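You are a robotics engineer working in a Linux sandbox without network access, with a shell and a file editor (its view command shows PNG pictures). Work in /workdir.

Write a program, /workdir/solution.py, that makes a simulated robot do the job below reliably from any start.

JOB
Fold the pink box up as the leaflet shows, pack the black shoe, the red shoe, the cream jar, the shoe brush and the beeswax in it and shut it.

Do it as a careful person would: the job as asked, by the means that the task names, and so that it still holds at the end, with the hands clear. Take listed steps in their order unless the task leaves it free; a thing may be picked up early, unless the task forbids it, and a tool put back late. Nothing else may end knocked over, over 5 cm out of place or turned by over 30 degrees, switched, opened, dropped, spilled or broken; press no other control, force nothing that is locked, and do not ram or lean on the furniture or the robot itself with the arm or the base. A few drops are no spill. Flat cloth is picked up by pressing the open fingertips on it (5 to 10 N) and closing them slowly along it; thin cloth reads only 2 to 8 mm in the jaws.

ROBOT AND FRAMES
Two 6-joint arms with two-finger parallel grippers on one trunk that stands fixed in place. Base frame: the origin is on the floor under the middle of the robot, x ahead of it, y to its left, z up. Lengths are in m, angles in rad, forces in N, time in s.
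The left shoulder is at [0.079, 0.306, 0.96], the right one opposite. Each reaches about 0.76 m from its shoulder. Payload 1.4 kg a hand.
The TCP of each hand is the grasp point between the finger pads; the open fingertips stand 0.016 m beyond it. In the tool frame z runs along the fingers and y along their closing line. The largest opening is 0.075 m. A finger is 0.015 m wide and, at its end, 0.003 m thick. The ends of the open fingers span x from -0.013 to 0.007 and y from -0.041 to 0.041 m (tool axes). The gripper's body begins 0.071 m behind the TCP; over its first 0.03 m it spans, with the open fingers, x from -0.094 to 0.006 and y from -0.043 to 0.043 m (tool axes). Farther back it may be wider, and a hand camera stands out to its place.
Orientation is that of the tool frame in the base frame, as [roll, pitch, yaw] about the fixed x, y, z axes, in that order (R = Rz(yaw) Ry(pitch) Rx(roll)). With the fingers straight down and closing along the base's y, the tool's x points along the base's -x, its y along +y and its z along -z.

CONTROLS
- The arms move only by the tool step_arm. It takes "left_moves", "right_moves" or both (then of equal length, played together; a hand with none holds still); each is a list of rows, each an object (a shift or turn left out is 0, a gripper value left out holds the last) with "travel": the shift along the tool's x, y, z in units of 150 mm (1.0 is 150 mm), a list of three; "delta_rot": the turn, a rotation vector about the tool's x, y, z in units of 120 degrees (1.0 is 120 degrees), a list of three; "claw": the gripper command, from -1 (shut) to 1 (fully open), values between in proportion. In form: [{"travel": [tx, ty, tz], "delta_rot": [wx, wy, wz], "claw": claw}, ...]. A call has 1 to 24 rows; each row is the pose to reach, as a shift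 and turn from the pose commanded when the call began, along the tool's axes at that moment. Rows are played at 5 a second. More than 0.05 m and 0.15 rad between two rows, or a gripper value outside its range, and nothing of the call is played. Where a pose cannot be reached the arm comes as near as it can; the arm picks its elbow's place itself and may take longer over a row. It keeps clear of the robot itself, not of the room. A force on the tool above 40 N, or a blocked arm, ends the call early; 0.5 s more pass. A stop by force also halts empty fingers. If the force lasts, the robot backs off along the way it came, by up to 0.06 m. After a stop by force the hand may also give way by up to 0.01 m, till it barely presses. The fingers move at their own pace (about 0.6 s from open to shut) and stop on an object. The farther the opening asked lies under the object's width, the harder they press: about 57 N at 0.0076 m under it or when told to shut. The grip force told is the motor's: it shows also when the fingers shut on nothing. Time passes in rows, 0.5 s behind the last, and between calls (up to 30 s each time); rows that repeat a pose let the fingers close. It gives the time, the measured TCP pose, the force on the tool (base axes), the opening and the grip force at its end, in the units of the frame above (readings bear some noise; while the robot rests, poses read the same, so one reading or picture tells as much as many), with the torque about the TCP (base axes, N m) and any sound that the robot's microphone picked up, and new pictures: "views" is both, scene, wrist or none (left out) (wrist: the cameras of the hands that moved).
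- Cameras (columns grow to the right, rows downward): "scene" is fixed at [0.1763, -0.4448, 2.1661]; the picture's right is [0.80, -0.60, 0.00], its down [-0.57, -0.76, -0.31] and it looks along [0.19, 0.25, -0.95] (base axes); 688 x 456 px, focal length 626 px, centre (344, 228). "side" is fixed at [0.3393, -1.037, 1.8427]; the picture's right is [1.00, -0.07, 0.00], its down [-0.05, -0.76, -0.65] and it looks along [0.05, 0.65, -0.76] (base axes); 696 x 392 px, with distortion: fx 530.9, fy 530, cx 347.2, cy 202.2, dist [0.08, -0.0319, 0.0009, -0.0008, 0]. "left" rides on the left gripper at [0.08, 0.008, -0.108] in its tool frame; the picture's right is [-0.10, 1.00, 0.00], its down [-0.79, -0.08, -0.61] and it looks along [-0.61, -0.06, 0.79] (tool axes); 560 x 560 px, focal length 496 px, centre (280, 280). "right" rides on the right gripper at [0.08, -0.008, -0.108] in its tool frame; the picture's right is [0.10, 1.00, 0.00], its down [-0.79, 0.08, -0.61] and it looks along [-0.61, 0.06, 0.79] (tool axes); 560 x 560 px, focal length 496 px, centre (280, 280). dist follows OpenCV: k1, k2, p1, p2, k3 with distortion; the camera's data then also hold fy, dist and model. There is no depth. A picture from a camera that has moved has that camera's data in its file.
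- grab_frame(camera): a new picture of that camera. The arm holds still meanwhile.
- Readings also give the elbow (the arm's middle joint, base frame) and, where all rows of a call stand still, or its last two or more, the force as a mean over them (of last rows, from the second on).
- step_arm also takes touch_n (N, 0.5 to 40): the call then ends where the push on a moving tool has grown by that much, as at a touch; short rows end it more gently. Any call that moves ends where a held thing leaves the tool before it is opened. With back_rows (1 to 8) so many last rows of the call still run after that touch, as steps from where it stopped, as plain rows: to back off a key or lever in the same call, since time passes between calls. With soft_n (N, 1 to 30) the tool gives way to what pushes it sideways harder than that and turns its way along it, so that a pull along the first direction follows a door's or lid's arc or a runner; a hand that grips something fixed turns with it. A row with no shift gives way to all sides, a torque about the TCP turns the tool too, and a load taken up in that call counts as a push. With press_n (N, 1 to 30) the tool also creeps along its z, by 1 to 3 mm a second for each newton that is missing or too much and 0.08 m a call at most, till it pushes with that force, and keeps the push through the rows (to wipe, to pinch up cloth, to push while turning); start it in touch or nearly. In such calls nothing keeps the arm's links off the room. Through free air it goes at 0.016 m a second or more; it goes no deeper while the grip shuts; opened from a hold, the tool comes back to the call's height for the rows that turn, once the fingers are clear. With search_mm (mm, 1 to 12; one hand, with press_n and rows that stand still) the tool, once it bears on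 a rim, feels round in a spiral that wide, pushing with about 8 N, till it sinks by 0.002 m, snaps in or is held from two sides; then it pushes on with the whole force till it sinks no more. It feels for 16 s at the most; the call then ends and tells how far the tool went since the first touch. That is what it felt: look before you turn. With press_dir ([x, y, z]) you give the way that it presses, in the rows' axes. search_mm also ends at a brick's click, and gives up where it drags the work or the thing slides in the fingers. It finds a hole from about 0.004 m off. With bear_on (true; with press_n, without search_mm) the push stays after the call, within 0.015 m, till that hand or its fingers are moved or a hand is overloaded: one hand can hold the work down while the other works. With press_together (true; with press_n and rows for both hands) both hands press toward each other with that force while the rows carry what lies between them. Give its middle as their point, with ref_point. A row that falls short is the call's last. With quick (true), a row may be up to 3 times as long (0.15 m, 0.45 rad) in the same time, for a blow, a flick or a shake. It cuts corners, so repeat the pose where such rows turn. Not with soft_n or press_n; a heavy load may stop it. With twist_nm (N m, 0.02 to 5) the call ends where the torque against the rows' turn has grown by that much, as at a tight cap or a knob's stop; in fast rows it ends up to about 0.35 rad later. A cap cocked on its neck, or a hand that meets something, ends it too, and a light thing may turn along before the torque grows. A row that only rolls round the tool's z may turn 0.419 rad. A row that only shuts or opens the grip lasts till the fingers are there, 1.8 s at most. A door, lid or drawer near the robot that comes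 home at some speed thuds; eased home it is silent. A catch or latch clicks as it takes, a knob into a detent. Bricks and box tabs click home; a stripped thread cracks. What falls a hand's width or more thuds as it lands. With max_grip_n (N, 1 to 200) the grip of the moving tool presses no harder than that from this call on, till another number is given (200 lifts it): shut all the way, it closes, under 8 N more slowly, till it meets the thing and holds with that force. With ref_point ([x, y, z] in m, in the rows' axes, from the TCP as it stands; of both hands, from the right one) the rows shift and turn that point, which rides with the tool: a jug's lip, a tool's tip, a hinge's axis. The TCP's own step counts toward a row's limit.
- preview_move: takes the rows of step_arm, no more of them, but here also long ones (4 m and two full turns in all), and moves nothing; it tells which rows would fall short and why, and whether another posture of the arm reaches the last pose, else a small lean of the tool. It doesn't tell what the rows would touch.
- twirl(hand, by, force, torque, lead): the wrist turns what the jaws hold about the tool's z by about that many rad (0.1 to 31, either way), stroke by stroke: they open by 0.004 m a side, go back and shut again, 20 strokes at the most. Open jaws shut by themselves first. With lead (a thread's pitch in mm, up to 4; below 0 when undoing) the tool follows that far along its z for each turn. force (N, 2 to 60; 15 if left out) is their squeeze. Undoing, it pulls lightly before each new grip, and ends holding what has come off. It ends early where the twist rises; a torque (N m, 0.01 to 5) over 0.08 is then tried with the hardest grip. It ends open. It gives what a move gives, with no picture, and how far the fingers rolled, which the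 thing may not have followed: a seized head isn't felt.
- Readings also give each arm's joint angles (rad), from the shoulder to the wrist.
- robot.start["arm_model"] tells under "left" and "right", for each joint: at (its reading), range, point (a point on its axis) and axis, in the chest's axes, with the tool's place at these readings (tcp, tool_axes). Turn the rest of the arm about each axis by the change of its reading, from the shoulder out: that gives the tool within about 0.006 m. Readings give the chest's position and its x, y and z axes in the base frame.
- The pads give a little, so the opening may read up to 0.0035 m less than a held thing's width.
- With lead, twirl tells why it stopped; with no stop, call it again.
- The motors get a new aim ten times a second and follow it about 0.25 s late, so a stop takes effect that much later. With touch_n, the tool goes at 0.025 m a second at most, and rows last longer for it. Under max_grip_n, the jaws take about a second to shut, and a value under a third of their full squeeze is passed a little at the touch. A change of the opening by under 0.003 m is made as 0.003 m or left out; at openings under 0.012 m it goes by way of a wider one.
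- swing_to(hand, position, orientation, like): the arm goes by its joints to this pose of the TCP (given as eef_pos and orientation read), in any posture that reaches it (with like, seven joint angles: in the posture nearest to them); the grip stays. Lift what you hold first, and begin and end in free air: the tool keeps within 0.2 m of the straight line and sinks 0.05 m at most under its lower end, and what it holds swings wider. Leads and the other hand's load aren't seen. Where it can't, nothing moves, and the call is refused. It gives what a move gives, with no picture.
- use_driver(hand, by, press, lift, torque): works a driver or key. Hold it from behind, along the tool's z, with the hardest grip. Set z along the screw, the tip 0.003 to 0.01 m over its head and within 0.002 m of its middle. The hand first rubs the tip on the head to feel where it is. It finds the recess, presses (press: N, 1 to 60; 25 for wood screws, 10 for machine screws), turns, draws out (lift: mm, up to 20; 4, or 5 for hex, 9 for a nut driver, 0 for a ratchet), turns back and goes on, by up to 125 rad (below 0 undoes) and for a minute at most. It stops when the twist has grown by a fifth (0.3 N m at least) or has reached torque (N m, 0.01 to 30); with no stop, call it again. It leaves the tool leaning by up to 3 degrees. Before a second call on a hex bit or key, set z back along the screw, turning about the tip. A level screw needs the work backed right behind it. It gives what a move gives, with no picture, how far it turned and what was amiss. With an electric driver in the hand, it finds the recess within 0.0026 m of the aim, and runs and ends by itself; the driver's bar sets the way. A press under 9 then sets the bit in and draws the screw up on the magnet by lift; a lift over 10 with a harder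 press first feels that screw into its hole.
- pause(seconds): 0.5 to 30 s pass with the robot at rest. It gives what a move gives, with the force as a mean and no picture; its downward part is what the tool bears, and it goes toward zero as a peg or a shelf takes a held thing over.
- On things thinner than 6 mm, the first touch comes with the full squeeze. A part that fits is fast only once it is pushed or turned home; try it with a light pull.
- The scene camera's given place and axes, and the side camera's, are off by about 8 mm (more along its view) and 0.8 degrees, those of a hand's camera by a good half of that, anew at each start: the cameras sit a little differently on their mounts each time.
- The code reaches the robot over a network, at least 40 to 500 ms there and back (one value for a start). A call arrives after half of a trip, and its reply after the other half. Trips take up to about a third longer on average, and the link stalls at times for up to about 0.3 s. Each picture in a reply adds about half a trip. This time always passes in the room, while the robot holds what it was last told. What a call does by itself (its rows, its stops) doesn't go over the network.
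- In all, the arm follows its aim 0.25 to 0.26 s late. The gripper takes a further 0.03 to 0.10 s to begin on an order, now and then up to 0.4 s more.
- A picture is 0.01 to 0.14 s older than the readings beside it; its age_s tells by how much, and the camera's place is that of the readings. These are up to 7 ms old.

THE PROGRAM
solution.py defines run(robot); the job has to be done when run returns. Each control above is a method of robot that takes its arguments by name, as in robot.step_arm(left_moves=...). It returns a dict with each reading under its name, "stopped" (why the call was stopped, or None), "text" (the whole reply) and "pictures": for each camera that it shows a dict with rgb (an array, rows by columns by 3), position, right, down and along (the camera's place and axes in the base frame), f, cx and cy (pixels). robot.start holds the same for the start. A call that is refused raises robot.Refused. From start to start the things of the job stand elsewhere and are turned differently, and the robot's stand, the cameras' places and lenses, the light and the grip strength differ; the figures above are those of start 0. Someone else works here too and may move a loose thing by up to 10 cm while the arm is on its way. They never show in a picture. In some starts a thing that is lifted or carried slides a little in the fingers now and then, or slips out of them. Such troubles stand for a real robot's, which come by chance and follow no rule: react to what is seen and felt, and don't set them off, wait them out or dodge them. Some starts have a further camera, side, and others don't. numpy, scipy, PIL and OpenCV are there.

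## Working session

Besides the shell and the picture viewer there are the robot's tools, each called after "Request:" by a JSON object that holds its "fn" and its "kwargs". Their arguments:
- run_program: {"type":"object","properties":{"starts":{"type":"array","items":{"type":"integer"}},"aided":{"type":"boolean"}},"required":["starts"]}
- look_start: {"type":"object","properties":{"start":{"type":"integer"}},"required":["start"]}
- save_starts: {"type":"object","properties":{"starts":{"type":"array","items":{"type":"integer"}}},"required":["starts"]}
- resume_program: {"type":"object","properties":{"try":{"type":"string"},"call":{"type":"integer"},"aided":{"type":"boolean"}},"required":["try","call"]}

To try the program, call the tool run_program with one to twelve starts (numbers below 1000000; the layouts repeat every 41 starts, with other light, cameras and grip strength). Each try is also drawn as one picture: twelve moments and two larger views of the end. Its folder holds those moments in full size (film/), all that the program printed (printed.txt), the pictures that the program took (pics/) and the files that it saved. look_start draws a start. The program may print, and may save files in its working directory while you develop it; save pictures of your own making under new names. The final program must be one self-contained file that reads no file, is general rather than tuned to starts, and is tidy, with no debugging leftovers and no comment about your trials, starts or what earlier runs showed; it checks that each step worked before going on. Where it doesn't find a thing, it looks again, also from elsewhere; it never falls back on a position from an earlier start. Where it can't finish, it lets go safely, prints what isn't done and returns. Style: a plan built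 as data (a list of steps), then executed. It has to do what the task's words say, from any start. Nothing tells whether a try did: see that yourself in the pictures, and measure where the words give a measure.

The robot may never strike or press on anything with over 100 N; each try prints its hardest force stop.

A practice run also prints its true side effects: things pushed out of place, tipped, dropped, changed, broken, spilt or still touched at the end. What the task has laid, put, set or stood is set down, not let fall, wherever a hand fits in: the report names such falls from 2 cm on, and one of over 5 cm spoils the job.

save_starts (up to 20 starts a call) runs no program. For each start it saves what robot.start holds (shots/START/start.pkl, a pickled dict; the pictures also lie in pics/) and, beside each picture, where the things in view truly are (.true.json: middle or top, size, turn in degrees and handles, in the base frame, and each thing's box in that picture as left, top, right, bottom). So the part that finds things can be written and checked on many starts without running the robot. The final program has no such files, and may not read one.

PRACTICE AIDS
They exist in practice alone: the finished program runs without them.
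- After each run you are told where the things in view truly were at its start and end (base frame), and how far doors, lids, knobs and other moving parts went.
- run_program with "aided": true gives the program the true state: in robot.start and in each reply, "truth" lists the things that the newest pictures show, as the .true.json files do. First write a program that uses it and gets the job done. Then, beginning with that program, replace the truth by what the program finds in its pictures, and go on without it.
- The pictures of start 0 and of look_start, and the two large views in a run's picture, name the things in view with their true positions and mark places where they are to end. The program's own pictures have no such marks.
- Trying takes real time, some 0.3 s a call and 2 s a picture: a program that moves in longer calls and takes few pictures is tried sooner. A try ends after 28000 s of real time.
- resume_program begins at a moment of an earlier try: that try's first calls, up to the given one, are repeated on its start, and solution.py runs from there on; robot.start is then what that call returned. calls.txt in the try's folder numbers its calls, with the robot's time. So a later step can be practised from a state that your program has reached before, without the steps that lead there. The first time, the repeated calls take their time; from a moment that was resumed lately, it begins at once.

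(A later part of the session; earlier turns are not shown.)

```bash
cd /workdir; cat src/d_see.py src/d_things.py
```

```text
# ---------------------------------------------------------------- seeing

# One finger's outline as its hand camera sees it (tool axes, y counted from the pad).
FINGER = np.array([(-34.28, 0, -24), (-6.22, 0, 15.04), (6.55, 0, 15.04), (6.55, 2.73, 15.04),
                   (6.55, 7.46, -11.94), (6.55, 15.39, -31)])
FINGER_SAMPLES = ((0.05, 0.93, 14), (0.2, 0.8, 4), (0.35, 0.65, 3), (0.12, 0.85, 8), (0.12, 0.9, 10))


class View:
    """One picture, with what the robot read when it was taken."""

    def __init__(self, camera, picture, arm=None):
        self.camera, self.focal = camera, picture["f"]
        self.centre = np.array([picture["cx"], picture["cy"]], float)
        axes = Rotation.from_matrix(np.c_[picture["right"], picture["down"], picture["along"]]).as_matrix()
        self.mount = pose_of(axes, np.array(picture["position"]) * 1000)
        if arm:
            self.mount = inverse(arm.read_pose()) @ self.mount
            self.joints, self.gap = arm.bent_joints(), arm.gap()
        self.rgb = cv2.GaussianBlur(picture["rgb"].astype(np.float32), (0, 0), 0.8)
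        red, green, blue = np.moveaxis(self.rgb, 2, 0)
        self.bright = self.rgb.max(2)
        self.redness, self.blueness = (red - green) / (red + green + 10), (blue - green) / (blue + green + 10)
        lit = np.percentile(self.bright[:len(red) * 2 // 3], 70)
        self.clear = cv2.erode((self.bright > 0.45 * lit).astype(np.uint8), np.ones((5, 5))) > 0
        card = self.clear & (self.redness > 0.1) & (self.redness < 0.24) & (self.blueness > -0.05)
        self.card_redness = np.median(self.redness[card]) if card.sum() > 300 else 0.16
        self.pink = np.clip((self.redness - self.card_redness) / 0.16 + 1, -0.2, 1.2)
        self.clear &= (self.redness < self.card_redness + 0.14) & ((self.pink < 0.4) | (self.blueness > -0.08))

    def pixels(self, points):
        """Where points, given in the camera's frame, fall in the picture."""
        return points[..., :2] / np.maximum(points[..., 2:], 5) * self.focal + self.centre

    def hull(self, points):
        return cv2.convexHull(np.round(np.clip(self.pixels(points), -9000, 9000)).astype(np.int32))

    def card_votes(self):
        return cv2.GaussianBlur(np.where(self.clear, np.clip(2 * self.pink - 1, -1, 1), 0).astype(np.float32), (0, 0), 1.5)

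    def tints(self):
        """Each pixel's redness, yellowness and brightness against the table's."""
        plain = self.clear & (abs(self.redness) < 0.06) & (abs(self.blueness + 0.03) < 0.06)
        plain &= self.bright >= np.percentile(self.bright[plain], 40) if plain.any() else True
        rgb = self.rgb / (np.median(self.rgb[plain], 0) if plain.sum() > 500 else np.median(self.bright))
        red, green, blue = np.moveaxis(rgb, 2, 0)
        return np.dstack([(red - green) / (red + green + 0.05), (green - blue) / (green + blue + 0.05), rgb.max(2)])

    @functools.lru_cache(8)
    def votes(self, colour):
        """For each pixel, 1 where it has a colour, -1 where it has not, and 0 where the hand hides the table."""
        low, high = np.array(colour, np.float32).T
        votes = np.clip(np.minimum(self.tints - low, high - self.tints) / np.float32([0.02, 0.03, 0.1]), -1, 1).min(2)
        if self.camera in HANDS:
            finger = np.r_[FINGER, [(-94, 0, -40), (-94, 24, -40), (6.6, 24, -40), (6.6, 24, -70)]] + (0, self.gap / 2, 0)
            hidden = np.zeros(votes.shape, np.uint8)
            for part in (finger, finger * (1, -1, 1), grid((-120, 8), (-70, 70), (-56, -70))):
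                cv2.fillConvexPoly(hidden, self.hull(apply(inverse(self.mount), part)), 1)
            votes[(cv2.dilate(hidden, np.ones((61, 61))) > 0) & (self.tints[..., 2] < 0.55)] = 0
        return votes


def sample(image, pixels, outside=0.0, order=1):
    return map_coordinates(image, [pixels[..., 1], pixels[..., 0]], order=order, cval=outside, output=np.float32)


def find_edges(image, usable, pixels, normals, reach, least):
    """Along each normal, the offset of the image's steepest fall, and whether there is one."""
    offsets = np.arange(-reach - 2, reach + 2.1, 0.5)
    spots = pixels[:, None] + normals[:, None] * offsets[:, None]
    values, good = sample(image, spots), sample(usable.astype(np.uint8), spots, order=0)
    fall = (values[:, :-6] - values[:, 6:]) * good[:, :-6] * good[:, 6:] * good[:, 3:-3]
    offsets = offsets[3:-3]
    best = np.clip((fall * (1 - 0.3 * abs(offsets) / reach)).argmax(1), 1, len(offsets) - 2)
    before, peak, after = (fall[np.arange(len(best)), best + i] for i in (-1, 0, 1))
    found = (peak > least) & (before > 0) & (after > 0) & (peak >= 0.95 * np.maximum(before, after))
    return offsets[best] + np.clip(0.25 * (before - after) / np.minimum(before - 2 * peak + after, -1e-6), -0.5, 0.5), found


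class World:
    """A Kalman filter over the box's place and creases, the arms' joint offsets and the cameras' mounts."""

    BOX = np.arange(3)
    ANGLE = {name: 3 + i for i, name in enumerate(HINGES)}
    OFFSETS = {"left": np.arange(17, 23), "right": np.arange(23, 29)}
    MOUNT = {"left": np.arange(29, 35), "right": np.arange(35, 41), "scene": np.arange(41, 47)}
    STAND = {"left": np.arange(47, 52), "right": np.arange(52, 57)}
    JITTER = np.arange(57, 63)
    JITTER_SPREAD = [0.7, 0.7, 0.7, 0.12, 0.12, 0.12]

    def __init__(self):
        joints, mount = [1.0, 1.0, 1.0, 3.0, 3.0, 3.0], [4.5, 4.5, 5.0, 0.35, 0.35, 0.35]
        spread = ([50, 50, 20] + [0.05] * len(HINGES) + joints * 2 + mount * 2 + [8, 8, 14, 0.8, 0.8, 0.8]
                  + [8, 5, 4, 0.5, 0.7] * 2 + self.JITTER_SPREAD)
        self.state, self.covariance = np.zeros(len(spread)), np.diag(np.square(spread))
        self.state[0] = 400.0

    def offsets(self, hand):
        return np.radians(self.state[self.OFFSETS[hand]])

    def stand(self, hand, state=None):
        """The small pose by which an arm as a whole stands off its nominal place."""
        return FOOT[hand] @ nudge(np.r_[(self.state if state is None else state)[self.STAND[hand]], 0]) @ inverse(FOOT[hand])

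    def box(self, state=None):
        return box_at(*(self.state if state is None else state)[self.BOX])

    def angle(self, name):
        return self.state[self.ANGLE[name]]

    def angles(self, state=None):
        return {name: (self.state if state is None else state)[i] for name, i in self.ANGLE.items()}

    def panels(self, state=None):
        return unfold(self.box(state), self.angles(state))

    def camera(self, view, state=None):
        state = self.state if state is None else state
        pose = view.mount @ nudge(state[self.MOUNT[view.camera]]) @ nudge(state[self.JITTER])
        if view.camera in HANDS:
            joints = view.joints + np.radians(state[self.OFFSETS[view.camera]])
            pose = self.stand(view.camera, state) @ forward(view.camera, joints) @ pose
        return pose

    def doubt_box(self, shift_by, turn_by):
        self.covariance[self.BOX, self.BOX] += np.square([shift_by, shift_by, turn_by])

    def set_angle(self, name, angle, spread):
        self._reset(self.ANGLE[name], angle, spread)

    def set_box(self, box, shift_by, turn_by):
        self.state[self.BOX] = place_of(box)
        self.doubt_box(shift_by, turn_by)

    def _reset(self, index, value, spread):
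        self.state[index] = value
        self.covariance[index, :] = self.covariance[:, index] = 0
        self.covariance[index, index] = np.square(spread)

    def _fit(self, state, active, measure, reaches):
        """Iterate edge search and a robust Gauss-Newton step; gives the state, its covariance and the last misses."""
        prior, state = np.linalg.inv(self.covariance), state.copy()
        for reach in reaches:
            offset, expected = measure(state, reach)
            misses, slopes = offset(state), np.zeros((0, len(state)))
            if len(misses) < 12:
                return self.state, self.covariance, misses, expected
            slopes = np.zeros((len(misses), len(state)))
            for i in active:
                moved = state.copy()
                moved[i] += 0.01
                slopes[:, i] = (offset(moved) - misses) / 0.01
            scale, step = max(0.7, reach / 5), np.zeros(len(state))
            for _ in range(6):
                weights = 1 / (1 + ((misses + slopes @ step) / scale) ** 2) / (2 * scale) ** 2
                information = prior + slopes.T @ (slopes * weights[:, None])
                step = -np.linalg.solve(information, slopes.T @ (weights * misses) + prior @ (state - self.state))
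            state += step
            misses = misses + slopes @ step
        return state, np.linalg.inv(information), misses, expected

    def _accept(self, state, covariance):
        self.state, self.covariance = state, covariance
        self._reset(self.JITTER, 0.0, self.JITTER_SPREAD)

    def see_fingers(self, view):
        """Calibrate a hand camera's mount from the outline of its own fingers."""
        points = np.concatenate([FINGER[i] + np.linspace(*shares)[:, None] * (FINGER[i + 1] - FINGER[i])
                                 for i, shares in enumerate(FINGER_SAMPLES)]) + (0, view.gap / 2, 0)
        along = np.concatenate([np.tile(unit(FINGER[i + 1] - FINGER[i]), (shares[2], 1))
                                for i, shares in enumerate(FINGER_SAMPLES)])
        points, along = np.r_[points, points * (1, -1, 1)], np.r_[along, -along * (1, -1, 1)]
        index = self.MOUNT[view.camera]

        def pixels(state, at):
            return view.pixels(apply(inverse(view.mount @ nudge(state[index])), at))

        def measure(state, reach):
            start = pixels(state, points)
            normals = unit(pixels(state, points + along) - start) @ [[0, -1], [1, 0]]
            offsets, found = find_edges(-view.bright, view.bright >= 0, start, normals, reach, 25)
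            edges = start + normals * offsets[:, None]
            return (lambda trial: ((pixels(trial, points) - edges) * normals).sum(1)[found]), len(points)

        state, covariance, misses, expected = self._fit(self.state, index, measure, (35, 25, 12, 8, 5, 3, 3))
        good = (abs(misses) < 0.8).sum() > 0.7 * expected
        if good:
            self._accept(state, covariance)
        return good

    def _outline(self, view, state, free):
        """The rim points that stand against the background: per panel, and all their pixels and outward normals."""
        to_camera = inverse(self.camera(view, state))
        poses = {name: to_camera @ pose for name, pose in self.panels(state).items()}
        covered = np.zeros(view.pink.shape, np.uint8)
        for name, pose in poses.items():
            cv2.fillConvexPoly(covered, view.hull(apply(pose, SLABS[name])), 1)
        rims, spots, normals = {}, [], []
        for name, pose in poses.items():
            points, along = RIMS[name]
            eye = inverse(pose)[:3, 3]
            across = unit(np.cross(along, points - eye))
            across *= np.sign((across * np.cross(along, (0, 0, 1))).sum(1))[:, None]
            points = points + np.sign(across[:, 2:]) * (0, 0, CARD / 2)
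            seen = apply(pose, points)
            spot = view.pixels(seen)
            normal = unit(view.pixels(apply(pose, points + along)) - spot) @ [[0, -1], [1, 0]]
            normal *= np.sign(((view.pixels(apply(pose, points + across)) - spot) * normal).sum(1))[:, None]
            keep = seen[:, 2] > 30
            for distance in (2, (2 + free) / 2, free):
                keep &= sample(covered, spot + normal * distance, 1, 0) == 0
            rims[name] = points[keep]
            spots.append(spot[keep])
            normals.append(normal[keep])
        return rims, np.concatenate(spots), np.concatenate(normals)

    def see_box(self, view, start=None, reaches=(14, 8, 5, 3, 3)):
        """Fit the box's outline; gives the share of the outline in view that matches, and takes a good fit over."""
        def measure(state, reach):
            rims, spots, normals = self._outline(view, state, reach + 3)
            offsets, found = find_edges(view.pink, view.clear, spots, normals, reach, 0.3)
            edges = spots + normals * offsets[:, None]

            def offset(trial):
                to_camera, poses = inverse(self.camera(view, trial)), self.panels(trial)
                seen = np.concatenate([apply(to_camera @ poses[name], points) for name, points in rims.items()])
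                return ((view.pixels(seen) - edges) * normals).sum(1)[found]

            clear = view.clear.astype(np.uint8)
            return offset, (sample(clear, spots + 4 * normals, 0, 0) * sample(clear, spots - 4 * normals, 0, 0)).sum()

        loose = [i for i in self.ANGLE.values() if self.covariance[i, i] > 0.01]
        active = np.r_[self.BOX, loose, self.OFFSETS.get(view.camera, []), self.STAND.get(view.camera, []),
                       self.MOUNT[view.camera], self.JITTER].astype(int)
        state, covariance, misses, expected = self._fit(self.state if start is None else start, active, measure, reaches)
        share = (abs(misses) < 1.3).sum() / max(expected, 30)
        if share > 0.6:
            self._accept(state, covariance)
        return share

    def search_angles(self, view):
        """Give the creases that are much in doubt the angles with which the box covers the picture's pink best."""
        loose = [i for i in self.ANGLE.values() if self.covariance[i, i] > 8 ** 2]
        to_camera, state = inverse(self.camera(view)), self.state.copy()

        def suits(angles):
            state[loose] = angles
            covered = np.zeros(view.pink.shape, np.uint8)
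            for name, pose in self.panels(state).items():
                cv2.fillConvexPoly(covered, view.hull(apply(to_camera @ pose, SLABS[name])), 1)
            return view.card_votes[covered > 0].sum() - 4 * (np.square(angles - self.state[loose]) / self.covariance[loose, loose]).sum()

        if loose:
            self._reset(loose, max(grid(*[np.arange(0, 96, 3 * len(loose))] * len(loose)), key=suits), 5)

    def search_box(self, view, shift_by, turn_by, start=None, grain=8.0):
        """The state with the box at the place, within the given ranges, where its outline suits the picture best."""
        state = (self.state if start is None else start).copy()
        poses, box = self.panels(state), self.box(state)
        camera = self.camera(view, state)
        wide = View.__new__(View)
        wide.focal, wide.centre, wide.pink = 300.0, np.array([450.0, 450.0]), np.zeros((900, 900))
        wide.camera, wide.mount, wide.joints = view.camera, view.mount, getattr(view, "joints", None)
        rims, spots, normals = self._outline(wide, state, 8)
        points = np.concatenate([apply(poses[name], rim) for name, rim in rims.items()])
        outward = np.c_[normals, np.zeros(len(normals))] @ camera[:3, :3].T
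        points, outward = points[::3], outward[::3]
        probes = apply(inverse(box), np.concatenate([points + outward * grain * k for k in (-0.7, -2, 0.7, 2)]))
        signs = np.repeat([1, 1, -1, -1], len(points))
        steps = np.arange(-(shift_by // grain), shift_by // grain + 1) * grain
        shifts = np.array([(x, y, 0) for x in steps for y in steps])
        to_camera, best = inverse(camera), (-np.inf, None)
        for turn in np.arange(-(turn_by // (grain / 2)), turn_by // (grain / 2) + 1) * grain / 2:
            seen = apply(to_camera @ box @ rz(turn), probes) + (shifts @ to_camera[:3, :3].T)[:, None]
            scores = sample(view.card_votes, view.pixels(seen), order=0) @ signs
            if scores.max() > best[0]:
                best = scores.max(), (*shifts[scores.argmax(), :2], turn)
        state[self.BOX] += best[1]
        return state


# ---------------------------------------------------------------- seeing the table and what stands on it

def _prism(outline, *heights):
    return [(x, y, z) for x, y in outline for z in heights]


def _oblong(half_length, half_width):
    return [(half_length, half_width), (-half_length, half_width), (-half_length, -half_width), (half_length, -half_width)]


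def _circle(radius):
    return [(radius * cos(angle), radius * sin(angle)) for angle in range(0, 360, 15)]


def _symmetric(half):
    return half + [(x, -y) for x, y in half]


# A colour is ranges of redness, yellowness and brightness, against the table's.
SHOE = (_prism([(-54, 6), (-44, 13), (20, 19), (42, 12), (56, -3), (44, -18), (24, -22), (-44, -12), (-54, -6)], 3, 12)
        + _prism(_symmetric([(-57, 3), (-45, 13), (5, 14), (32, 4)]), 27))
INSOLE = (((0.02, 0.14), (-0.09, 0.06), (0.4, 9)),
          [_prism(_symmetric([(-54, 7), (-44, 14), (-14, 15)]), 27), _prism(_symmetric([(-8, 15), (3, 12), (14, 7)]), 27)])
LABEL = (((-0.06, 0.09), (-0.1, 0.1), (0.5, 9)), [_prism(_circle(17), 30)])

# Each thing's telling colour, the part that has it, the patches on top that have another, and its symmetry in degrees.
LOOKS = {"black shoe": (((-1, 0.1), (-1, 1), (-1, 0.52)), SHOE, INSOLE, 360),
         "red shoe": (((0.26, 1), (-0.2, 0.15), (0.1, 9)), SHOE, INSOLE, 360),
         "cream jar": (((-0.1, 0.25), (0.065, 1), (0.15, 9)), _prism(_circle(22), 22, 30), LABEL, 1),
         "shoe brush": (((0.04, 0.2), (0.08, 0.28), (0.4, 9)), _prism(_oblong(42, 13), 12, 25), (None, []), 180),
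         "beeswax": (((0, 0.22), (0.27, 1), (0.15, 9)), _prism(_oblong(25, 15), 0, 22), (None, []), 180)}
SURE = {"black shoe": 0.46, "red shoe": 0.4, "cream jar": 0.38, "shoe brush": 0.62, "beeswax": 0.58}     # matches good enough

# The leaflet leans back; three of its drawings tell its place (up its face, and to the left).
LEAFLET_FACE = ry(-58)
LEAFLET_DRAWINGS = np.array([[(44, 200), (81, 149), (67, 109), (20, 159)], [(43, 80), (86, 21), (69, -26), (13, 33)],
                             [(78, -106), (78, -145), (12, -145), (12, -106)]])
LEAFLET = np.r_[apply(LEAFLET_FACE, grid(np.linspace(0, 297, 16), np.linspace(-212, 212, 22), [0])),
                grid(range(20, 161, 20), (-212, 212), [0])]


def from_above(view, world, image, xs, ys, height=0.0):
    """An image resampled on a level plane over the table, its rows along x."""
    points = np.stack(np.meshgrid(xs, ys, [TABLE + height], indexing="ij"), -1)[:, :, 0]
    pixels = view.pixels(apply(inverse(world.camera(view)), points)).astype(np.float32)
    return cv2.remap(image, pixels[..., 0], pixels[..., 1], cv2.INTER_LINEAR)


def match_thing(view, world, name, centre, reach, yaws, grain, floor):
    """The best match (0 to 1) of a thing's look round a place, and the thing's pose there."""
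    colour, body, (patch_colour, patches), _ = LOOKS[name]
    half, height = int((THINGS[name][0] / 2 + 28) / grain), floor + THINGS[name][2] - 3
    steps = np.arange(-half - reach // grain, half + reach // grain + 1) * grain
    coloured, pale = (kind and from_above(view, world, view.votes(kind), centre[0] + steps, centre[1] + steps, height)
                      for kind in (colour, patch_colour))
    eye = world.camera(view)[:3, 3] - (*centre, TABLE)

    def drawn(points, yaw):
        rays = apply(shift(z=floor) @ rz(yaw), points) - eye
        spots = (eye + rays * (height - eye[2]) / rays[:, 2:])[:, 1::-1] / grain + half
        hull = cv2.convexHull(np.round(16 * spots).astype(np.int32))
        return cv2.fillConvexPoly(np.zeros((2 * half + 1,) * 2, np.uint8), hull, 1, shift=4)

    def share(votes, part):
        return cv2.matchTemplate(votes, (part / part.sum()).astype(np.float32), cv2.TM_CCORR) / 2 + 0.5

    best = (0.0, None)
    for yaw in yaws if (coloured > 0).sum() * grain ** 2 > 100 else ():
        inside, patch = drawn(body, yaw), sum(drawn(patch, yaw) for patch in patches)
        around = (cv2.distanceTransform(1 - inside, cv2.DIST_L2, 3) < 9 / grain) > inside
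        scores = share(coloured, inside > patch) * share(-coloured, around) ** 2 * (share(pale, patch) if patches else 1)
        row, column = np.unravel_index(scores.argmax(), scores.shape)
        if scores[row, column] > best[0]:
            best = scores[row, column], shift(centre[0] + steps[half + row], centre[1] + steps[half + column], TABLE + floor) @ rz(yaw)
    return best


def see_thing(view, world, name, centres, reach, floor=0.0):
    """The best match of a thing within reach of some places, and its pose."""
    rough = [match_thing(view, world, name, centre, reach, range(0, LOOKS[name][3], 15), 2.0, floor) for centre in centres]
    score, pose = max(rough, key=lambda match: match[0])
    if pose is None:
        return score, pose
    x, y, yaw = place_of(pose)
    return match_thing(view, world, name, (x, y), 10, yaw + np.arange(-12, 13, 2), 1.0, floor)


def see_table(view, world):
    """The x of the table's near edge and the y of its left one."""
    xs, ys = np.arange(130, 620, 2.0), np.arange(-500, 560, 2.0)
    redness, yellowness, brightness = np.moveaxis(from_above(view, world, view.tints, xs, ys), 2, 0)
    plain = np.where((abs(redness) < 0.08) & (yellowness < 0.06) & (brightness > 0.05), np.log(brightness + 0.01) + 3 * yellowness, np.nan)
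    rises = np.nan_to_num((plain[5:] - plain[:-5])[:, ys < 280]).clip(-0.15, 0.15).sum(1) * (xs[2:-3] < world.box()[0, 3])
    near = xs[2:-3][(rises > 0.5 * rises.max()) & (rises == maximum_filter1d(rises, 9))].max() + 1
    falls = np.nan_to_num((plain[:, :-5] - plain[:, 5:])[xs > near + 10]).clip(-0.15, 0.15).sum(0)
    return near, ys[2:-3][np.argmax(abs(falls) * (ys[2:-3] > 240))] + 1


def see_leaflet(view, world):
    """The leaflet's pose and how well it matches."""
    middles = LEAFLET_DRAWINGS.mean(1, keepdims=True)
    rims = np.concatenate([LEAFLET_DRAWINGS, (LEAFLET_DRAWINGS + np.roll(LEAFLET_DRAWINGS, 1, 1)) / 2], 1) - middles
    probes = np.concatenate([(middles + rims * scale).reshape(-1, 2) for scale in (0.3, 0.75, 1.25, 1.5)])
    probes, signs = apply(LEAFLET_FACE, np.c_[probes, np.zeros(len(probes))]), np.repeat([1, -1], len(probes) / 2)
    pink, best = np.clip((view.tints[..., 0] - 0.07) / 0.08, 0, 1), np.array([690.0, 0, 0])
    for reach, step in (((200, 320, 36), (8, 10, 4)), ((12, 14, 4), (2, 2, 0.5))):
        places = best + grid(*[np.arange(-most, most + 0.1, each) for most, each in zip(reach, step)])
        scores = sample(pink, view.pixels(apply(inverse(world.camera(view)) @ box_at(*places.T), probes))) @ signs
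        best = places[scores.argmax()]
    return box_at(*best), 2 * scores.max() / len(signs)


def see_bystanders(view, world, known):
    """Points on all that is brightly coloured and not near the known points."""
    xs, ys = np.arange(150, 860, 8.0), np.arange(-760, 560, 8.0)
    redness, yellowness, brightness = np.moveaxis(from_above(view, world, view.tints, xs, ys, 28), 2, 0)
    coloured = ((redness > 0.29) | (yellowness > 0.2) | (redness < -0.15)) & (brightness > 0.3)
    spots = grid(xs, ys)[cv2.morphologyEx(coloured.astype(np.uint8), cv2.MORPH_OPEN, np.ones((3, 3))).ravel() > 0]
    spots = spots[cKDTree(known[:, :2]).query(spots)[0] > 16]
    return np.array([(x, y, TABLE + z) for x, y in spots for z in (2, 28, 55)]).reshape(-1, 3)
```

```bash
cd /workdir; cat src/e_start.py src/f_plan.py
```

```text
# ---------------------------------------------------------------- getting about, looking round and calibrating

EYE = np.array([80.0, 0, -108.0])               # a hand camera's place in the tool
GAZE = unit([-0.39, 0, 0.92])                   # the middle of the part of its picture that the fingers leave free


def upright(hand, point, lean=0.0, tilt=0.0, roll=0.0):
    """The tool's turn over a point: leaning out from the arm's foot, tilted sideways and rolled."""
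    return rz(bearing(point[0] - 60, point[1] - 300 * SIDE[hand])) @ ry(-lean) @ rx(tilt) @ rz(roll) @ DOWN


def aimed(turn, target, distance):
    """The tool pose with the given turn whose camera looks at the target."""
    return shift(*(np.asarray(target) - apply(turn, EYE + GAZE * distance))) @ turn


def travel(arm, pose):
    """Go to a pose, high enough for the hand and its load to pass over all that stands on the table."""
    obstacles, best = arm.cell.obstacles(), (-np.inf, None)
    ends = stack([Pose(arm.goal.tool, arm.goal.gap), pose])
    for level in TABLE + np.array([0, 100, 140, 180, 220, 260, 300]):
        raised = shift(z=np.maximum(level - ends.tool[:, 2, 3], 0)) @ ends.tool
        q = solve(arm.hand, np.array([ends.tool[0], *raised, ends.tool[1]]))
        way = forward(arm.hand, np.concatenate([np.linspace(q[i], q[i + 1], count)[1:] for i, count in enumerate((4, 24, 4))]))
        room = hand_clearance(way, np.full(len(way), OPEN), obstacles)
        if arm.load is not None:
            room = np.minimum(room, cKDTree(obstacles).query(apply(way, arm.load))[0].min(1))
        room = room[np.min(length(way[:, None, :3, 3] - ends.tool[:, :3, 3]), 1) > 15]
        room = min(room.min(initial=ENOUGH), 10 * slack(q[1:3]).min() - 20)
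        best = max(best, (room, raised, way), key=lambda option: option[0])
        if room >= ENOUGH:
            break
    if arm.load is not None:
        return arm.move(*map(Pose, best[2]), step=30, turn=7, holding=True)
    up, over = best[1]
    if up[2, 3] > ends.tool[0, 2, 3] + 1:
        arm.move(Pose(up), step=40)
    arm.swing(Pose(over, pose.gap))
    if over[2, 3] > pose.tool[2, 3] + 1:
        arm.move(pose, step=35)


def park(cell, *hands, back=0):
    """Take hands out of the way and out of the scene camera's view."""
    for hand in hands or HANDS:
        arm, place = cell.arms[hand], (200 - 140 * back, (560 + 40 * back) * SIDE[hand], 990)
        if length(arm.goal.tool[:3, 3] - place) > 30 or arm.goal.gap < OPEN - 3:
            travel(arm, Pose(shift(*place) @ upright(hand, place), OPEN))


def back_off(arm):
    """Set down what the hand holds, let go, and draw the fingers out of whatever they are in."""
    arm.resume()
    if arm.load is not None and arm.gap() > 8:
        drop = apply(arm.goal.tool, arm.load)[:, 2].min() - TABLE
        for _ in range(int(drop / 8) + 1):
            arm.move(Pose(shift(z=-8) @ arm.goal.tool, 0.0))
            if arm.push()[2] < -3:
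                break
    arm.load, gap = None, min(arm.gap() + 14, OPEN)
    if arm.goal.tool[2, 3] < TABLE + 200:
        arm.move(*[Pose(arm.goal.tool, gap)] * 3, max_grip_n=200)
        back = arm.goal.tool @ shift(z=-30)
        arm.move(Pose(back), Pose(shift(z=35) @ back), step=10)


def withdraw(cell):
    """Free both hands and park them, as far as that can be done."""
    steps = [functools.partial(back_off, arm) for arm in cell.arms.values()]
    for step in steps + [functools.partial(park, cell, hand) for hand in HANDS * 2]:
        with contextlib.suppress(Stuck, cell.robot.Refused):
            step()


def find_box(world, view):
    """Bring the box's place up to date from a picture of the whole table, also if it has been moved."""
    angles = world.state.copy(), world.covariance.copy()
    for reach, turn, grain in ((0, 0, 0), (40, 16, 6), (140, 56, 10), (260, 180, 16)):
        world.state, world.covariance = angles[0].copy(), angles[1].copy()
        world.doubt_box(4, 1.5)
        if reach:
            state = world.search_box(view, 16, 6, world.search_box(view, reach, turn, grain=grain), grain=4)
            world.set_box(world.box(state), 20, 8)
        world.search_angles(view)
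        if world.see_box(view, None, (5, 4, 3, 2, 2)) > 0.6:
            return
    world.state, world.covariance = angles
    raise Stuck("the box cannot be made out")


def find_thing(cell, view, name):
    """Look for a loose thing where it was, and then all over the table."""
    tiles = grid(np.arange(cell.near_edge + 90, 800, 180), np.arange(cell.left_edge - 90, -720, -180))
    for centres, reach in [([cell.things[name][:2, 3]], 20)] * (name in cell.things) + [(tiles, 94)]:
        score, pose = see_thing(view, cell.world, name, centres, reach)
        if score > SURE[name]:
            cell.things[name] = pose
            return True
    return False


def survey(cell, surroundings=False):
    """With the hands parked, see where the box and the loose things are, and if wanted all else."""
    world = cell.world
    park(cell)
    view = cell.look("scene")
    find_box(world, view)
    if surroundings:
        cell.near_edge, cell.left_edge = see_table(view, world)
    missing = [name for name in THINGS if name not in cell.packed and not find_thing(cell, view, name)]
    if surroundings:
        leaflet, match = see_leaflet(view, world)
        if match < 0.6:
            raise Stuck("the leaflet cannot be made out")
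        cell.fixtures = apply(leaflet, LEAFLET)
        cell.fixtures = np.r_[cell.fixtures, see_bystanders(view, world, cell.obstacles())]
    if any(name not in cell.things for name in missing):
        park(cell, back=1)
        view = cell.look("scene")
        missing = [name for name in missing if not find_thing(cell, view, name)]
    print("  survey", world.state[:3], "|", truebox(), hinges(), "missing", missing, thing_errors(cell))  #D


def calibration_views(cell, hand, count):
    """Poses as unlike each other as can be from which the hand's camera sees the blank's rim."""
    arm, box, random = cell.arms[hand], cell.world.box(), np.random.default_rng(len(cell.setbacks))
    corners = apply(box, [(x, y, 0) for x in (-135, 135) for y in (-125, 110, 230)])
    poses = stack([Pose(aimed(upright(hand, target, *random.uniform((-10, -35, -100), (35, 35, 100))), target,
                              random.uniform(250, 330)), OPEN) for target in random.choice(corners, 1500)])
    x, y, z = poses.point().T
    poses = poses[(x > 250) & (x < 500) & (y * SIDE[hand] > -130) & (np.minimum(z, apply(poses.tool, EYE)[:, 2]) > TABLE + 100)]
    poses = poses[sweep(arm, poses, cell.fixtures, spare=-30)[0] > 15]
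    joints = arm.plan(poses)[0] * (2, 2, 2, 1.5, 1.5, 0.7)
    chosen = [np.linalg.norm(joints - joints.mean(0), axis=1).argmin()]
    while len(chosen) < count:
        chosen.append(np.linalg.norm(joints[:, None] - joints[chosen], axis=2).min(1).argmax())
    return [poses[i] for i in chosen]


def calibrate(cell, hand, wanted=7):
    """Learn where an arm's fingers truly are from pictures of them and of the flat blank, which must lie still."""
    arm, world = cell.arms[hand], cell.world
    before, fingers, matched = copy.deepcopy(world), False, 0
    for pose in calibration_views(cell, hand, 2 * wanted):
        try:
            travel(arm, pose)
        except cell.robot.Refused:
            continue
        view = cell.look(hand)
        fingers = fingers or world.see_fingers(view)
        if matched < 2:
            matched += world.see_box(view, world.search_box(view, 48, 8), (30, 20, 14, 8, 5, 3, 3)) > 0.6
        else:
            matched += world.see_box(view) > 0.6
        if fingers and matched >= wanted:
            break
    park(cell, hand)
    after, view = copy.deepcopy(before), cell.look("scene")
    find_box(after, view)
    if not fingers or matched < wanted or (apart(after.box(), before.box()) > (3, 1)).any():
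        cell.world = after
        raise Stuck(f"the {hand} arm's calibration did not come out")
    world.see_box(view, None, (4, 3, 2, 2))
    arm.calibrated = True


# ---------------------------------------------------------------- arranging the two arms

FINGER_END = 6.3            # half the width of a fingertip
ENOUGH = 22.0               # more room than this is worth nothing
FRONT = family("front wall") + ["left front ear", "right front ear"]


class Way:
    """A way to use one hand on the box. It is laid out in the box's frame, and then given to an arm."""

    cost = 0.0

    def given(self, arm, box):
        way = copy.copy(self)
        way.arm, way.frame = arm, box @ self.frame
        return way

    def follow(self, before, after):
        """Go along with the box when it turns out to be a little elsewhere."""
        self.frame = after @ inverse(before) @ self.frame

    def miss(self):
        """How far the fingertip is from where it was sent, in the base frame."""
        return self.arm.goal.point(self.arm.tool()) - self.arm.goal.point()


class Finger(Way):
    """One finger, steered in the cross-section of a crease: x outward and z up from the hinge line."""

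    def __init__(self, frame, sense, pitch, along=0.0):
        self.frame, self.sense, self.along, self.pitch = frame, sense, along, pitch
        self.cost = abs(pitch) / 8

    def at(self, x, z, lean, gap, force=(0, 0), inner=False):
        """The outer finger's tip, or the inner one's, at a point; lean tips the hand outward."""
        spot = np.array([-FINGER_END * np.sign(self.pitch), self.sense * (gap if inner else -gap) / 2, TIP])
        turn = ry(lean) @ rz(90 * self.sense) @ DOWN @ ry(self.pitch)
        return Pose(self.frame @ shift(x, self.along, z) @ turn @ shift(*-spot), gap,
                    self.frame[:3, :3] @ (force[0], 0, force[1]), spot)

    def place(self):
        return self.arm.goal.point(inverse(self.frame) @ self.arm.tool())[::2]

    def push(self):
        return (self.arm.push() @ self.frame[:3, :3])[::2]


class Hold(Way):
    """Both open fingertips pressing the blank to the table."""

    def __init__(self, spot, roll, lean, force, gap=OPEN):
        self.frame, self.turn = shift(*spot, CARD), rz(roll) @ DOWN @ ry(lean)
        self.spot = np.array([-FINGER_END * np.sign(lean), 0, TIP])
        self.force, self.gap, self.cost = force, gap, abs(lean) / 15

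    def at(self, height, share=0.0):
        return Pose(self.frame @ shift(z=height) @ self.turn @ shift(*-self.spot), self.gap,
                    self.frame[:3, :3] @ self.force * share, self.spot)

    def outline(self):
        return [self.at(65), self.at(32), self.at(0), self.at(0, 1)]


def holds(spots, rolls, force):
    return [Hold(spot, roll + flip, lean, force)
            for spot in spots for roll in rolls for flip in (0, 180) for lean in (-30, -15, 0, 15, 30)]


class Pinch(Way):
    """The jaws hold an upright wall from above."""

    def __init__(self, wall, thickness, roll, lean):
        self.frame, self.wall, self.gap, self.cost = np.eye(4), wall, thickness + 18, abs(lean) / 10
        self.turn = rz(roll) @ DOWN @ ry(lean) @ shift(z=-TIP)

    def at(self, height, share=0.0):
        return Pose(self.frame @ self.wall @ self.turn @ shift(z=-height), self.gap * (1 - share))

    def outline(self):
        return [self.at(55), self.at(28), self.at(0), self.at(0, 1)]


def pinches(walls, thickness, leans=(-30, -15, 0, 15, 30)):
    return [Pinch(wall, thickness, roll, lean) for wall in walls for roll in (0, 180) for lean in leans]


def front_pinches(*places, **options):
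    return pinches([shift(x, -67.4, 31) for x in places], 9.6, **options)


def nearby(points, poses, distance):
    places = poses.tool[..., :3, 3].reshape(-1, 3)
    return points[((points > places.min(0) - distance) & (points < places.max(0) + distance)).all(1)]


def sweep(arm, poses, obstacles, tall=NOTHING, spare=-3):
    """Pose by pose, the room that an arm has, and the balls that it fills: truly, as read and as commanded."""
    world, hand = arm.cell.world, arm.hand
    expected, command, room = arm.plan(poses)
    frames = links(hand, np.stack([expected + world.offsets(hand), expected, command], -2))
    filled = balls(frames, poses.gap[..., None])
    filled[..., 0, :, :] = apply(world.stand(hand), filled[..., 0, :, :])
    tips = apply(poses.tool, np.multiply.outer(poses.gap, [(0, 0.5, 0), (0, -0.5, 0)]) + (0, 0, TIP))
    rooms = [room, 100 - length(frames[6][..., 2, :3, 3] - frames[6][..., 1, :3, 3]),
             (beam_distance(filled[..., ::2, :, :]) - np.maximum(RADII, 8)).min((-1, -2)),
             np.where((tips[..., 2] < TABLE + 12) | (poses.force[..., 2:] < -6), arm.cell.inside_table(tips), ENOUGH).min(-1),
             hand_clearance(poses.tool, poses.gap, nearby(obstacles, poses, 220)) + spare]
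    tall = np.r_[tall, obstacles[obstacles[:, 2] > TABLE + 70]]
    if len(tall):
        distances = cKDTree(tall).query(filled[..., 0, BEHIND_HAND, :], distance_upper_bound=110)[0]
        rooms.append((distances - RADII[BEHIND_HAND]).min(-1))
    return np.minimum(np.min(rooms, 0), ENOUGH), filled


def between(these, those):
    """The least room between the balls of two arms: truly, and as the robot reckons when it moves either."""
    these, those = these[..., (0, 2, 1, 2), :, :] - (350, 0, 900), those[..., (0, 1, 2, 2), :, :] - (350, 0, 900)
    these, those = these.astype(np.float32), those.astype(np.float32)
    squares = (these ** 2).sum(-1)[..., None] + (those ** 2).sum(-1)[..., None, :] - 2 * these @ those.swapaxes(-1, -2)
    return (np.sqrt(abs(squares)) - np.maximum(RADII[:, None] + RADII, 10)).min((-1, -2, -3))


class Ways:
    """Those of some ways for which the box itself leaves room. It is given as points, at once or for each pose."""

    def __init__(self, ways, points):
        poses = stack([stack(way.outline()) for way in ways])
        stages = points if isinstance(points, list) else [points] * poses.gap.shape[1]
        room = np.min([hand_clearance(poses.tool[:, i], poses.gap[:, i], stage) + 3 for i, stage in enumerate(stages)], 0)
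        room, self.body = np.minimum(room, hand_bottom(poses.tool, poses.gap).min(1)), np.r_[stages[0], stages[-2]]
        self.ways, self.poses = np.array(ways)[room > 0], poses[room > 0]
        self.room, self.tall = np.minimum(room[room > 0] * 2, ENOUGH), self.body[self.body[:, 2] > 70][::3]

    def open_to(self, arm, box, obstacles, spare=-3):
        """The ways that an arm can go when the box is at a place, as (way, room, balls) and the best first."""
        poses = self.poses.moved(box)
        index = np.flatnonzero(slack(solve(arm.hand, poses.tool)).min(1) > -3)
        if not len(index):
            return []
        room, filled = sweep(arm, poses[index], obstacles, apply(box, self.tall), spare)
        found = zip(self.ways[index], np.minimum(room.min(1), self.room[index]), filled)
        return sorted([option for option in found if option[1] > 0], key=lambda option: option[0].cost - option[1])


def arrange(cell, box, work, help, best=0.0):
    """The best working way, with the best way for the other hand to help if that is wanted, and their score."""
    best, obstacles = (best, None, None), cell.fixtures
    for hand, arm in cell.arms.items():
        other, helpers = cell.arms[OTHER[hand]], None
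        for way, room, filled in work.open_to(arm, box, obstacles):
            if room - way.cost <= best[0]:
                break
            if help is None:
                best = room - way.cost, way.given(arm, box), None
                continue
            helpers = help.open_to(other, box, obstacles) if helpers is None else helpers
            hopes = np.array([min(room, its_room) - way.cost - helper.cost for helper, its_room, _ in helpers])
            for first in range(0, len(helpers), 12):
                group = [i for i in np.argsort(-hopes, kind="stable")[first:first + 12] if hopes[i] > best[0]]
                if not group:
                    break
                theirs = np.array([helpers[i][2] for i in group])
                spare = np.minimum(between(filled, theirs[:, -1:]).min(1), between(filled[:1], theirs[:, :-1]).min(1))
                scores = np.minimum(hopes[group], spare - way.cost - [helpers[i][0].cost for i in group])
                if scores.max() > best[0]:
                    best = scores.max(), way.given(arm, box), helpers[group[scores.argmax()]][0].given(other, box)
    return best
```

```bash
cd /workdir; cat src/g_fold.py
```

```text
# ---------------------------------------------------------------- folding

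def take_hold(hold):
    if length(hold.arm.goal.point() - hold.at(60).point()) > 30:
        travel(hold.arm, hold.at(60))
    hold.arm.move(hold.at(45), hold.at(28))
    hold.arm.settle(1.5)
    hold.arm.move(hold.at(8), hold.at(3), hold.at(0), *[hold.at(0, 1)] * 3, step=10)


def let_go(hold):
    hold.arm.move(*[hold.at(0)] * 3, hold.at(15), hold.at(60), step=15)


def take_places(cell, way, hold=None):
    """Bring the working hand over its place, look, and set the other hand down on the blank."""
    world, before = cell.world, cell.world.box()
    park(cell, OTHER[way.arm.hand])
    travel(way.arm, Pose(way.outline()[0].tool, OPEN))
    world.doubt_box(3, 1)
    world.see_box(cell.look(way.arm.hand))
    moved = world.box() @ inverse(before)
    way.frame = moved @ way.frame
    if hold:
        hold.frame = moved @ hold.frame
        take_hold(hold)


def leave_places(cell, way, hold=None):
    if hold:
        let_go(hold)
    park(cell, OTHER[way.arm.hand], way.arm.hand)


def swept(angles, name, *stages, without=()):
    """The box's points at all stages of a crease's turn."""
    fixed = set(PANELS) - set(family(name))
    return np.concatenate([surface(angles, without)] + [surface({**angles, name: stage}, fixed) for stage in stages])


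class SideStroke(Finger):
    """The outer finger's pad lifts a side wall by its edge."""

    WIDTH, YIELD, FIRM, LEAN, GAP = 41.1, 5.7, 11.0, 4.0, 74.0

    def beside(self, height, force=(0, 0), off=5.0):
        return self.at(self.WIDTH + off, height - CARD / 2, self.LEAN, self.GAP, force)

    def along_arc(self, angle, rest, overlap, most):
        """The pose with the wall at an angle, its edge so far up the pad, and the force that this takes."""
        need = self.YIELD * np.clip((angle - rest) / (18 + 0.4 * rest), 0, 1)
        inward = min(most, max(need, 2.0) / max(sin(angle), 0.01))
        lift = (need - inward * sin(angle)) / max(cos(angle), 0.3)
        x, z = self.WIDTH * cos(angle) + CARD / 2 * sin(angle), self.WIDTH * sin(angle) - CARD / 2 * cos(angle)
        return self.at(x, z - overlap, self.LEAN, self.GAP, (-inward, lift))

    def outline(self):
        return [self.beside(60), self.along_arc(0, 0, 0, self.FIRM), self.along_arc(24, 0, 0, self.FIRM),
                self.along_arc(45, 5, 3, 8), self.along_arc(70, 5, 3, 8)]


def lift_side_ways(angles, name):
    frame, outward = crease_frame(angles, name), np.sign(CREASE[name][0, 3])
    strokes = [SideStroke(frame, sense, pitch) for sense in (1, -1) for pitch in (-30, -20, -10, 0, 10, 20)]
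    return (Ways(strokes, surface(angles, family(name))),
            Ways(holds([(-outward * x, 0) for x in (20, 45, 70)], (-35, -15, 0, 15, 35), (2 * outward, 0, -23)), swept(angles, name, 70)))


def touch_table(finger, above, down):
    """Set the fingertip on the table, and take the height read there for the table's."""
    finger.arm.move(above)
    finger.arm.settle()
    finger.arm.move(Pose(down.tool, down.gap, at=down.at), down, step=5)
    if -1.5 < finger.miss()[2] < 5:
        finger.frame = shift(z=finger.miss()[2]) @ finger.frame


def meet_edge(stroke, force):
    """Push the finger against the flap's edge, and take the place where it stops for the edge's."""
    touch_table(stroke, stroke.beside(10), stroke.beside(0, (0, -2)))
    stroke.arm.move(stroke.beside(0, (-3, -3), 0), stroke.beside(0, (-force, -2), 0), step=6)
    stroke.frame = shift(*np.clip(stroke.miss()[:2], -10, 10)) @ stroke.frame
    stroke.arm.move(stroke.beside(0, (-force, -2), 0), step=6)
    show("anch", stroke)


def lift_side(cell, name, stroke, hold):
    arm, frame = stroke.arm, stroke.frame
    meet_edge(stroke, stroke.FIRM)
    for angle in range(10, 39, 4):
        arm.move(stroke.along_arc(angle, 0, 0, stroke.FIRM), step=3)
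        show(angle, stroke)
        if stroke.place()[1] > stroke.WIDTH * sin(23) - CARD / 2 or stroke.push()[0] > -6:
            break
    if stroke.push()[0] > -6:
        arm.move(stroke.at(-20, 25, stroke.LEAN, stroke.GAP))
    stroke.frame = frame
    arm.move(stroke.beside(12), step=12)
    meet_edge(stroke, 8)
    arm.move(*[stroke.along_arc(angle, 5, 3, 8) for angle in range(10, 71, 5)], step=3)
    show("up", stroke)
    stroke.frame = frame
    arm.move(stroke.beside(35), stroke.beside(60), step=10)
    show("rel", stroke)
    cell.world.set_angle(name, 43, 10)


class Clamp(Finger):
    """The jaws take a raised flap from its free edge and turn it round its crease; the table holds the rest flat."""

    RADIUS = 15.0

    def around(self, angle, inner=0.0, outer=0.0, back=0.0, press=0.0):
        """The tool in line with the flap at an angle, the pads so far to its inner and outer side."""
        radius = self.RADIUS + back
        return self.at(radius * cos(angle) + outer * sin(angle), radius * sin(angle) - outer * cos(angle),
                       90 - angle, inner + outer, (0, -press))

    def outline(self):
        return [self.around(75, 8, 32, 60), self.around(75, 8, 32), self.around(110), self.around(145, press=3)]


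def bend_side_ways(angles, name):
    frame = crease_frame(angles, name)
    clamps = [Clamp(frame, sense, pitch) for sense in (1, -1) for pitch in (-40, -30, -20, -10, 0, 10, 20)]
    return Ways(clamps, surface(angles, family(name))), None


def bend_side(cell, name, clamp, _):
    arm = clamp.arm
    arm.move(clamp.around(75, 8, 32, 30))
    arm.settle(1.5)
    arm.move(clamp.around(75, 8, 32))
    show("astride", clamp)
    arm.move(*[clamp.around(75, 8, outer) for outer in (24, 16, 8)], *[clamp.around(75, half, half) for half in (4, 0, 0, 0)])
    show("clamped", clamp)
    arm.move(*[clamp.around(angle, press=3) for angle in np.linspace(80, 146, 12)], turn=7)
    cell.call("pause", seconds=7)
    show("over", clamp)
    arm.move(*[clamp.around(angle) for angle in range(135, 84, -10)])
    arm.move(*[clamp.around(85, 12, 12)] * 3, clamp.around(85, 12, 12, 60))
    show("rel", clamp)
    cell.world.set_angle(name, 85, 3)


def mix(before, after, share):
    return {name: angle + (after[name] - angle) * share for name, angle in before.items()}


class Grip(Way):
    """The jaws take a flap and lead it from where it stands over a peak, and back to where it will rest.

    With no pitch the tool points at the crease, else partly along it. To spare the wrist it may start rolled ahead
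    of the flap, which the jaws then bring round as they shut.
    """

    def __init__(self, name, stages, sense, pitch, ahead, spot):
        self.name, self.spot, self.pitch, self.sense, self.ahead = name, spot, pitch, sense, ahead
        self.start, self.peak, self.rest = stages
        self.taken = {**self.start, name: self.start[name] + ahead}
        self.turn = rz(pitch) @ pose_of(np.c_[(0, sense, 0), (0, 0, -sense), (-1, 0, 0)])
        self.frame, self.cost = np.eye(4), ahead / 15

    def at(self, angles, play=0.0, back=0.0):
        lead, pivot = max(self.taken[self.name] - angles[self.name], 0), 8 * cos(self.pitch)
        flap = self.frame @ crease_frame(angles, self.name) @ ry(-angles[self.name]) @ shift(*self.spot)
        return Pose(flap @ shift(pivot) @ ry(-lead) @ shift(-pivot) @ self.turn @ shift(z=-TIP - back), 2 * play + 0.5 * lead)

    def through(self, before, after, count):
        return [self.at(mix(before, after, share)) for share in np.linspace(0, 1, count)]

    def outline(self):
        return [self.at(self.start, 10, 50), self.at(self.start, 10), *self.through(self.taken, self.peak, 4), self.at(self.rest, 10, 50)]


def grip_ways(angles, name, peak, places, touched, holding, held=()):
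    """Ways to grip a flap at places given as (pitch, spot), and to hold the box meanwhile."""
    peak = {**angles, **peak}
    rest = {**mix(peak, angles, 0.6), name: 0.635 * (peak[name] - 11)}
    grips = [Grip(name, (angles, peak, rest), sense, pitch, ahead, spot)
             for sense in (1, -1) for pitch, spot in places for ahead in (0, 25, 50)]
    stages = [mix(angles, peak, share) for share in (0, 0, 0, 1 / 3, 2 / 3, 1)] + [rest]
    return (Ways(grips, [surface(stage, touched) for stage in stages]),
            Ways(holding, np.concatenate([surface(stage, held) for stage in stages[2:6]])))


def ear_ways(angles, name):
    outward, up = np.sign(CREASE[name][0, 3]), np.sign(crease_frame(angles, name)[2, 1])
    places = [(up * pitch, (33 - 6 * cos(pitch), up)) for pitch in (60, 75, 90, 105, 120)]
    spots = [(-outward * x, y) for x, y in ((65, 0), (80, 175), (0, 200), (70, -125))]
    return grip_ways(angles, name, {name: 153}, places, (name, PANELS[name][0]), holds(spots, (-45, 0, 45, 90), (0, 0, -8)))


def wing_ways(angles, name):
    up = np.sign(CREASE[name][0, 3])
    places = [(up * pitch, (16 + 8 * sin(pitch), up * 18 * sin(pitch))) for pitch in (20, 40, 55, 70, 85)]
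    return grip_ways(angles, name, {name: 145, "back wall": min(angles["back wall"], 30)}, places, [name], front_pinches(-75, -40, 0, 40, 75), FRONT)


def flap_ways(angles, name):
    places = [(pitch, (15 + 6 * abs(sin(pitch)), 85 * np.sign(pitch) * (abs(pitch) > 35))) for pitch in range(-75, 76, 15)]
    return grip_ways(angles, name, {name: 118, "back wall": min(angles["back wall"], 20)}, places, [name], front_pinches(-75, -40, 0, 40, 75), FRONT)


def turn_flap(cell, name, grip, _):
    arm = grip.arm
    arm.move(*[grip.at(grip.start, 10, 50)] * 2, grip.at(grip.start, 10, 30))
    arm.settle(1.5)
    arm.move(grip.at(grip.start, 10), grip.at(grip.start, 4), *grip.through(grip.start, grip.taken, 5), *[grip.at(grip.taken)] * 3, step=10)
    show("clamped", grip)
    arm.move(*grip.through(grip.taken, grip.peak, 12), turn=7)
    cell.call("pause", seconds=5)
    show("over", grip)
    arm.move(*grip.through(grip.peak, grip.rest, 6), *[grip.at(grip.rest, 10)] * 2, grip.at(grip.rest, 10, 50), turn=7)
    show("rel", grip)
    for crease, angle in grip.rest.items():
        if abs(angle - grip.start[crease]) > 0.1:
            cell.world.set_angle(crease, angle, 5)


class Roll(Finger):
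    """The inner fingertip lifts the front wall by the inner wall's edge, pushes it over and presses it down inside."""

    WIDTH, TORQUE, BACK, GAP, LEAN = 87.6, 270.0, 2.7, 55.0, -2.0
    TOP, TOP_WIDTH = 41.1, 6.6

    def tip(self, x, z, force=(0, 0), gap=GAP, lean=LEAN):
        return self.at(x, z, lean, gap, force, inner=True)

    def beside(self, height, force=(0, 0), off=5.0):
        return self.tip(self.WIDTH + self.BACK + off, height - CARD / 2, force)

    def rising(self, angle, overlap, rest=None, peak=45):
        """The three panels rise as one, their edge so far up the finger's back; rest is where they spring back to."""
        need = np.interp(angle, (0, 22, 40, 85), (0, 300, 310, 220)) / self.WIDTH
        inward = min(8.0, max(need, 2.0) / max(sin(angle), 0.01))
        if rest:
            need *= np.clip((angle - rest) / (peak - rest), 0, 1)
            inward = need / sin(angle)
        lift = (need - inward * sin(angle)) / max(cos(angle), 0.3)
        x, z = self.WIDTH * cos(angle) + CARD / 2 * sin(angle), self.WIDTH * sin(angle) - CARD / 2 * cos(angle)
        return self.tip(x + self.BACK + 0.17 * overlap, z - overlap, (-inward, lift))

    def tipping(self, angle, overlap):
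        """The front wall stands against the sides, and the inner wall tips over by an angle."""
        radius = self.WIDTH - self.TOP - overlap
        along, across = np.array([-sin(angle), cos(angle)]), np.array([-cos(angle), -sin(angle)])
        x, z = (self.BACK, self.TOP) + radius * along - CARD / 2 * across
        force = np.interp(angle, (0, 28, 90), (0, 255, 210)) / radius
        ease = np.interp(angle, (45, 80), (0, 1))
        return self.tip(x + 2 * ease, z, (1.3 * ease - force * cos(angle), -force * sin(angle)))

    def outline(self):
        return [self.beside(60), self.rising(0, 0), self.rising(45, 3), self.tipping(28, 8), self.tipping(60, 8),
                self.tip(-30, 31, (1, -10), 42, 0), self.tip(-8, 5, (0, -22), 0, 0)]


def roll_ways(angles, name):
    frame = crease_frame(angles, name)
    rolls = [Roll(frame, sense, pitch) for sense in (1, -1) for pitch in (-30, -20, -10, 0, 10, 20)]
    return (Ways(rolls, surface(angles, family(name) + ["left front ear", "right front ear"])),
            Ways(holds([(x, 45) for x in (-35, 0, 35)], (70, 90, 110), (0, -3, -22)), swept(angles, name, 90)))


class LidStroke(Finger):
    """The back of the shut fingers goes under the edge of the lid's flap and raises lid and back wall."""

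    WIDTH, TILT, MOST = 201.5, 8.0, 96.0

    def beside(self, height):
        return self.at(self.WIDTH + 12, height, 30, 0.0)

    def under(self, angle, rest=0.0):
        """The edge lies on the fingers' back at an angle; rest is where the lid springs back to."""
        need, overlap = np.interp(angle, (rest, rest + 26, 100), (0, 260, 220)) / self.WIDTH, 20.0
        lean, slant = np.interp(angle, (20, 80), (30, 10)), max(angle, 35)
        x = self.WIDTH * cos(angle) + 6 - overlap * sin(lean)
        return self.at(x, self.WIDTH * sin(angle) - overlap * cos(lean), lean, 0.0, (-need * cos(90 - slant), need * sin(90 - slant)))

    def outline(self):
        return [self.beside(70), self.beside(3)] + [self.under(angle) for angle in (10, 35, 60, 80, self.MOST)]


def raise_lid_ways(angles, name):
    frame = crease_frame(angles, name)
    strokes = [LidStroke(frame, sense, pitch, along) for sense in (1, -1) for pitch in (-30, -15, 0, 15) for along in (-60, 0, 60)]
    return (Ways(strokes, surface(angles, family(name))),
            Ways(front_pinches(-60, 0, 60), swept({**angles, "lid": 22}, name, 45, 70, 86, without=FRONT)))


def raise_lid(cell, name, stroke, hold):
    arm, toe = stroke.arm, hold.frame @ shift(y=-72.2)
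    tilted = hold.at(0, 1).moved(toe @ rx(stroke.TILT) @ inverse(toe))
    hold.arm.move(tilted, turn=2)
    show("tilt", hold); cell.look("scene"); print(truebox())
    arm.move(*[stroke.beside(70)] * 2, stroke.beside(25))
    arm.settle(1.5)
    arm.move(stroke.beside(3), stroke.under(7), step=8)
    show("under", stroke)
    arm.move(*[stroke.under(angle) for angle in range(10, 35, 4)], step=10)
    show(34, stroke)
    hold.arm.move(hold.at(0, 1), turn=2)
    show("level", stroke)
    for low, top in ((36, 60), (64, 80), (84, 96)):
        arm.move(*[stroke.under(angle) for angle in np.arange(low, top + 1, 4)], step=16)
        show(top, stroke)
    cell.call("pause", seconds=3)
    arm.move(*[stroke.under(angle, 54) for angle in range(92, 41, -5)], step=20)
    arm.move(Pose(shift(z=50) @ arm.goal.tool))
    show("back", stroke)
    cell.world.set_angle(name, 44, 6)
    cell.world.set_angle("lid", 13, 4)
```

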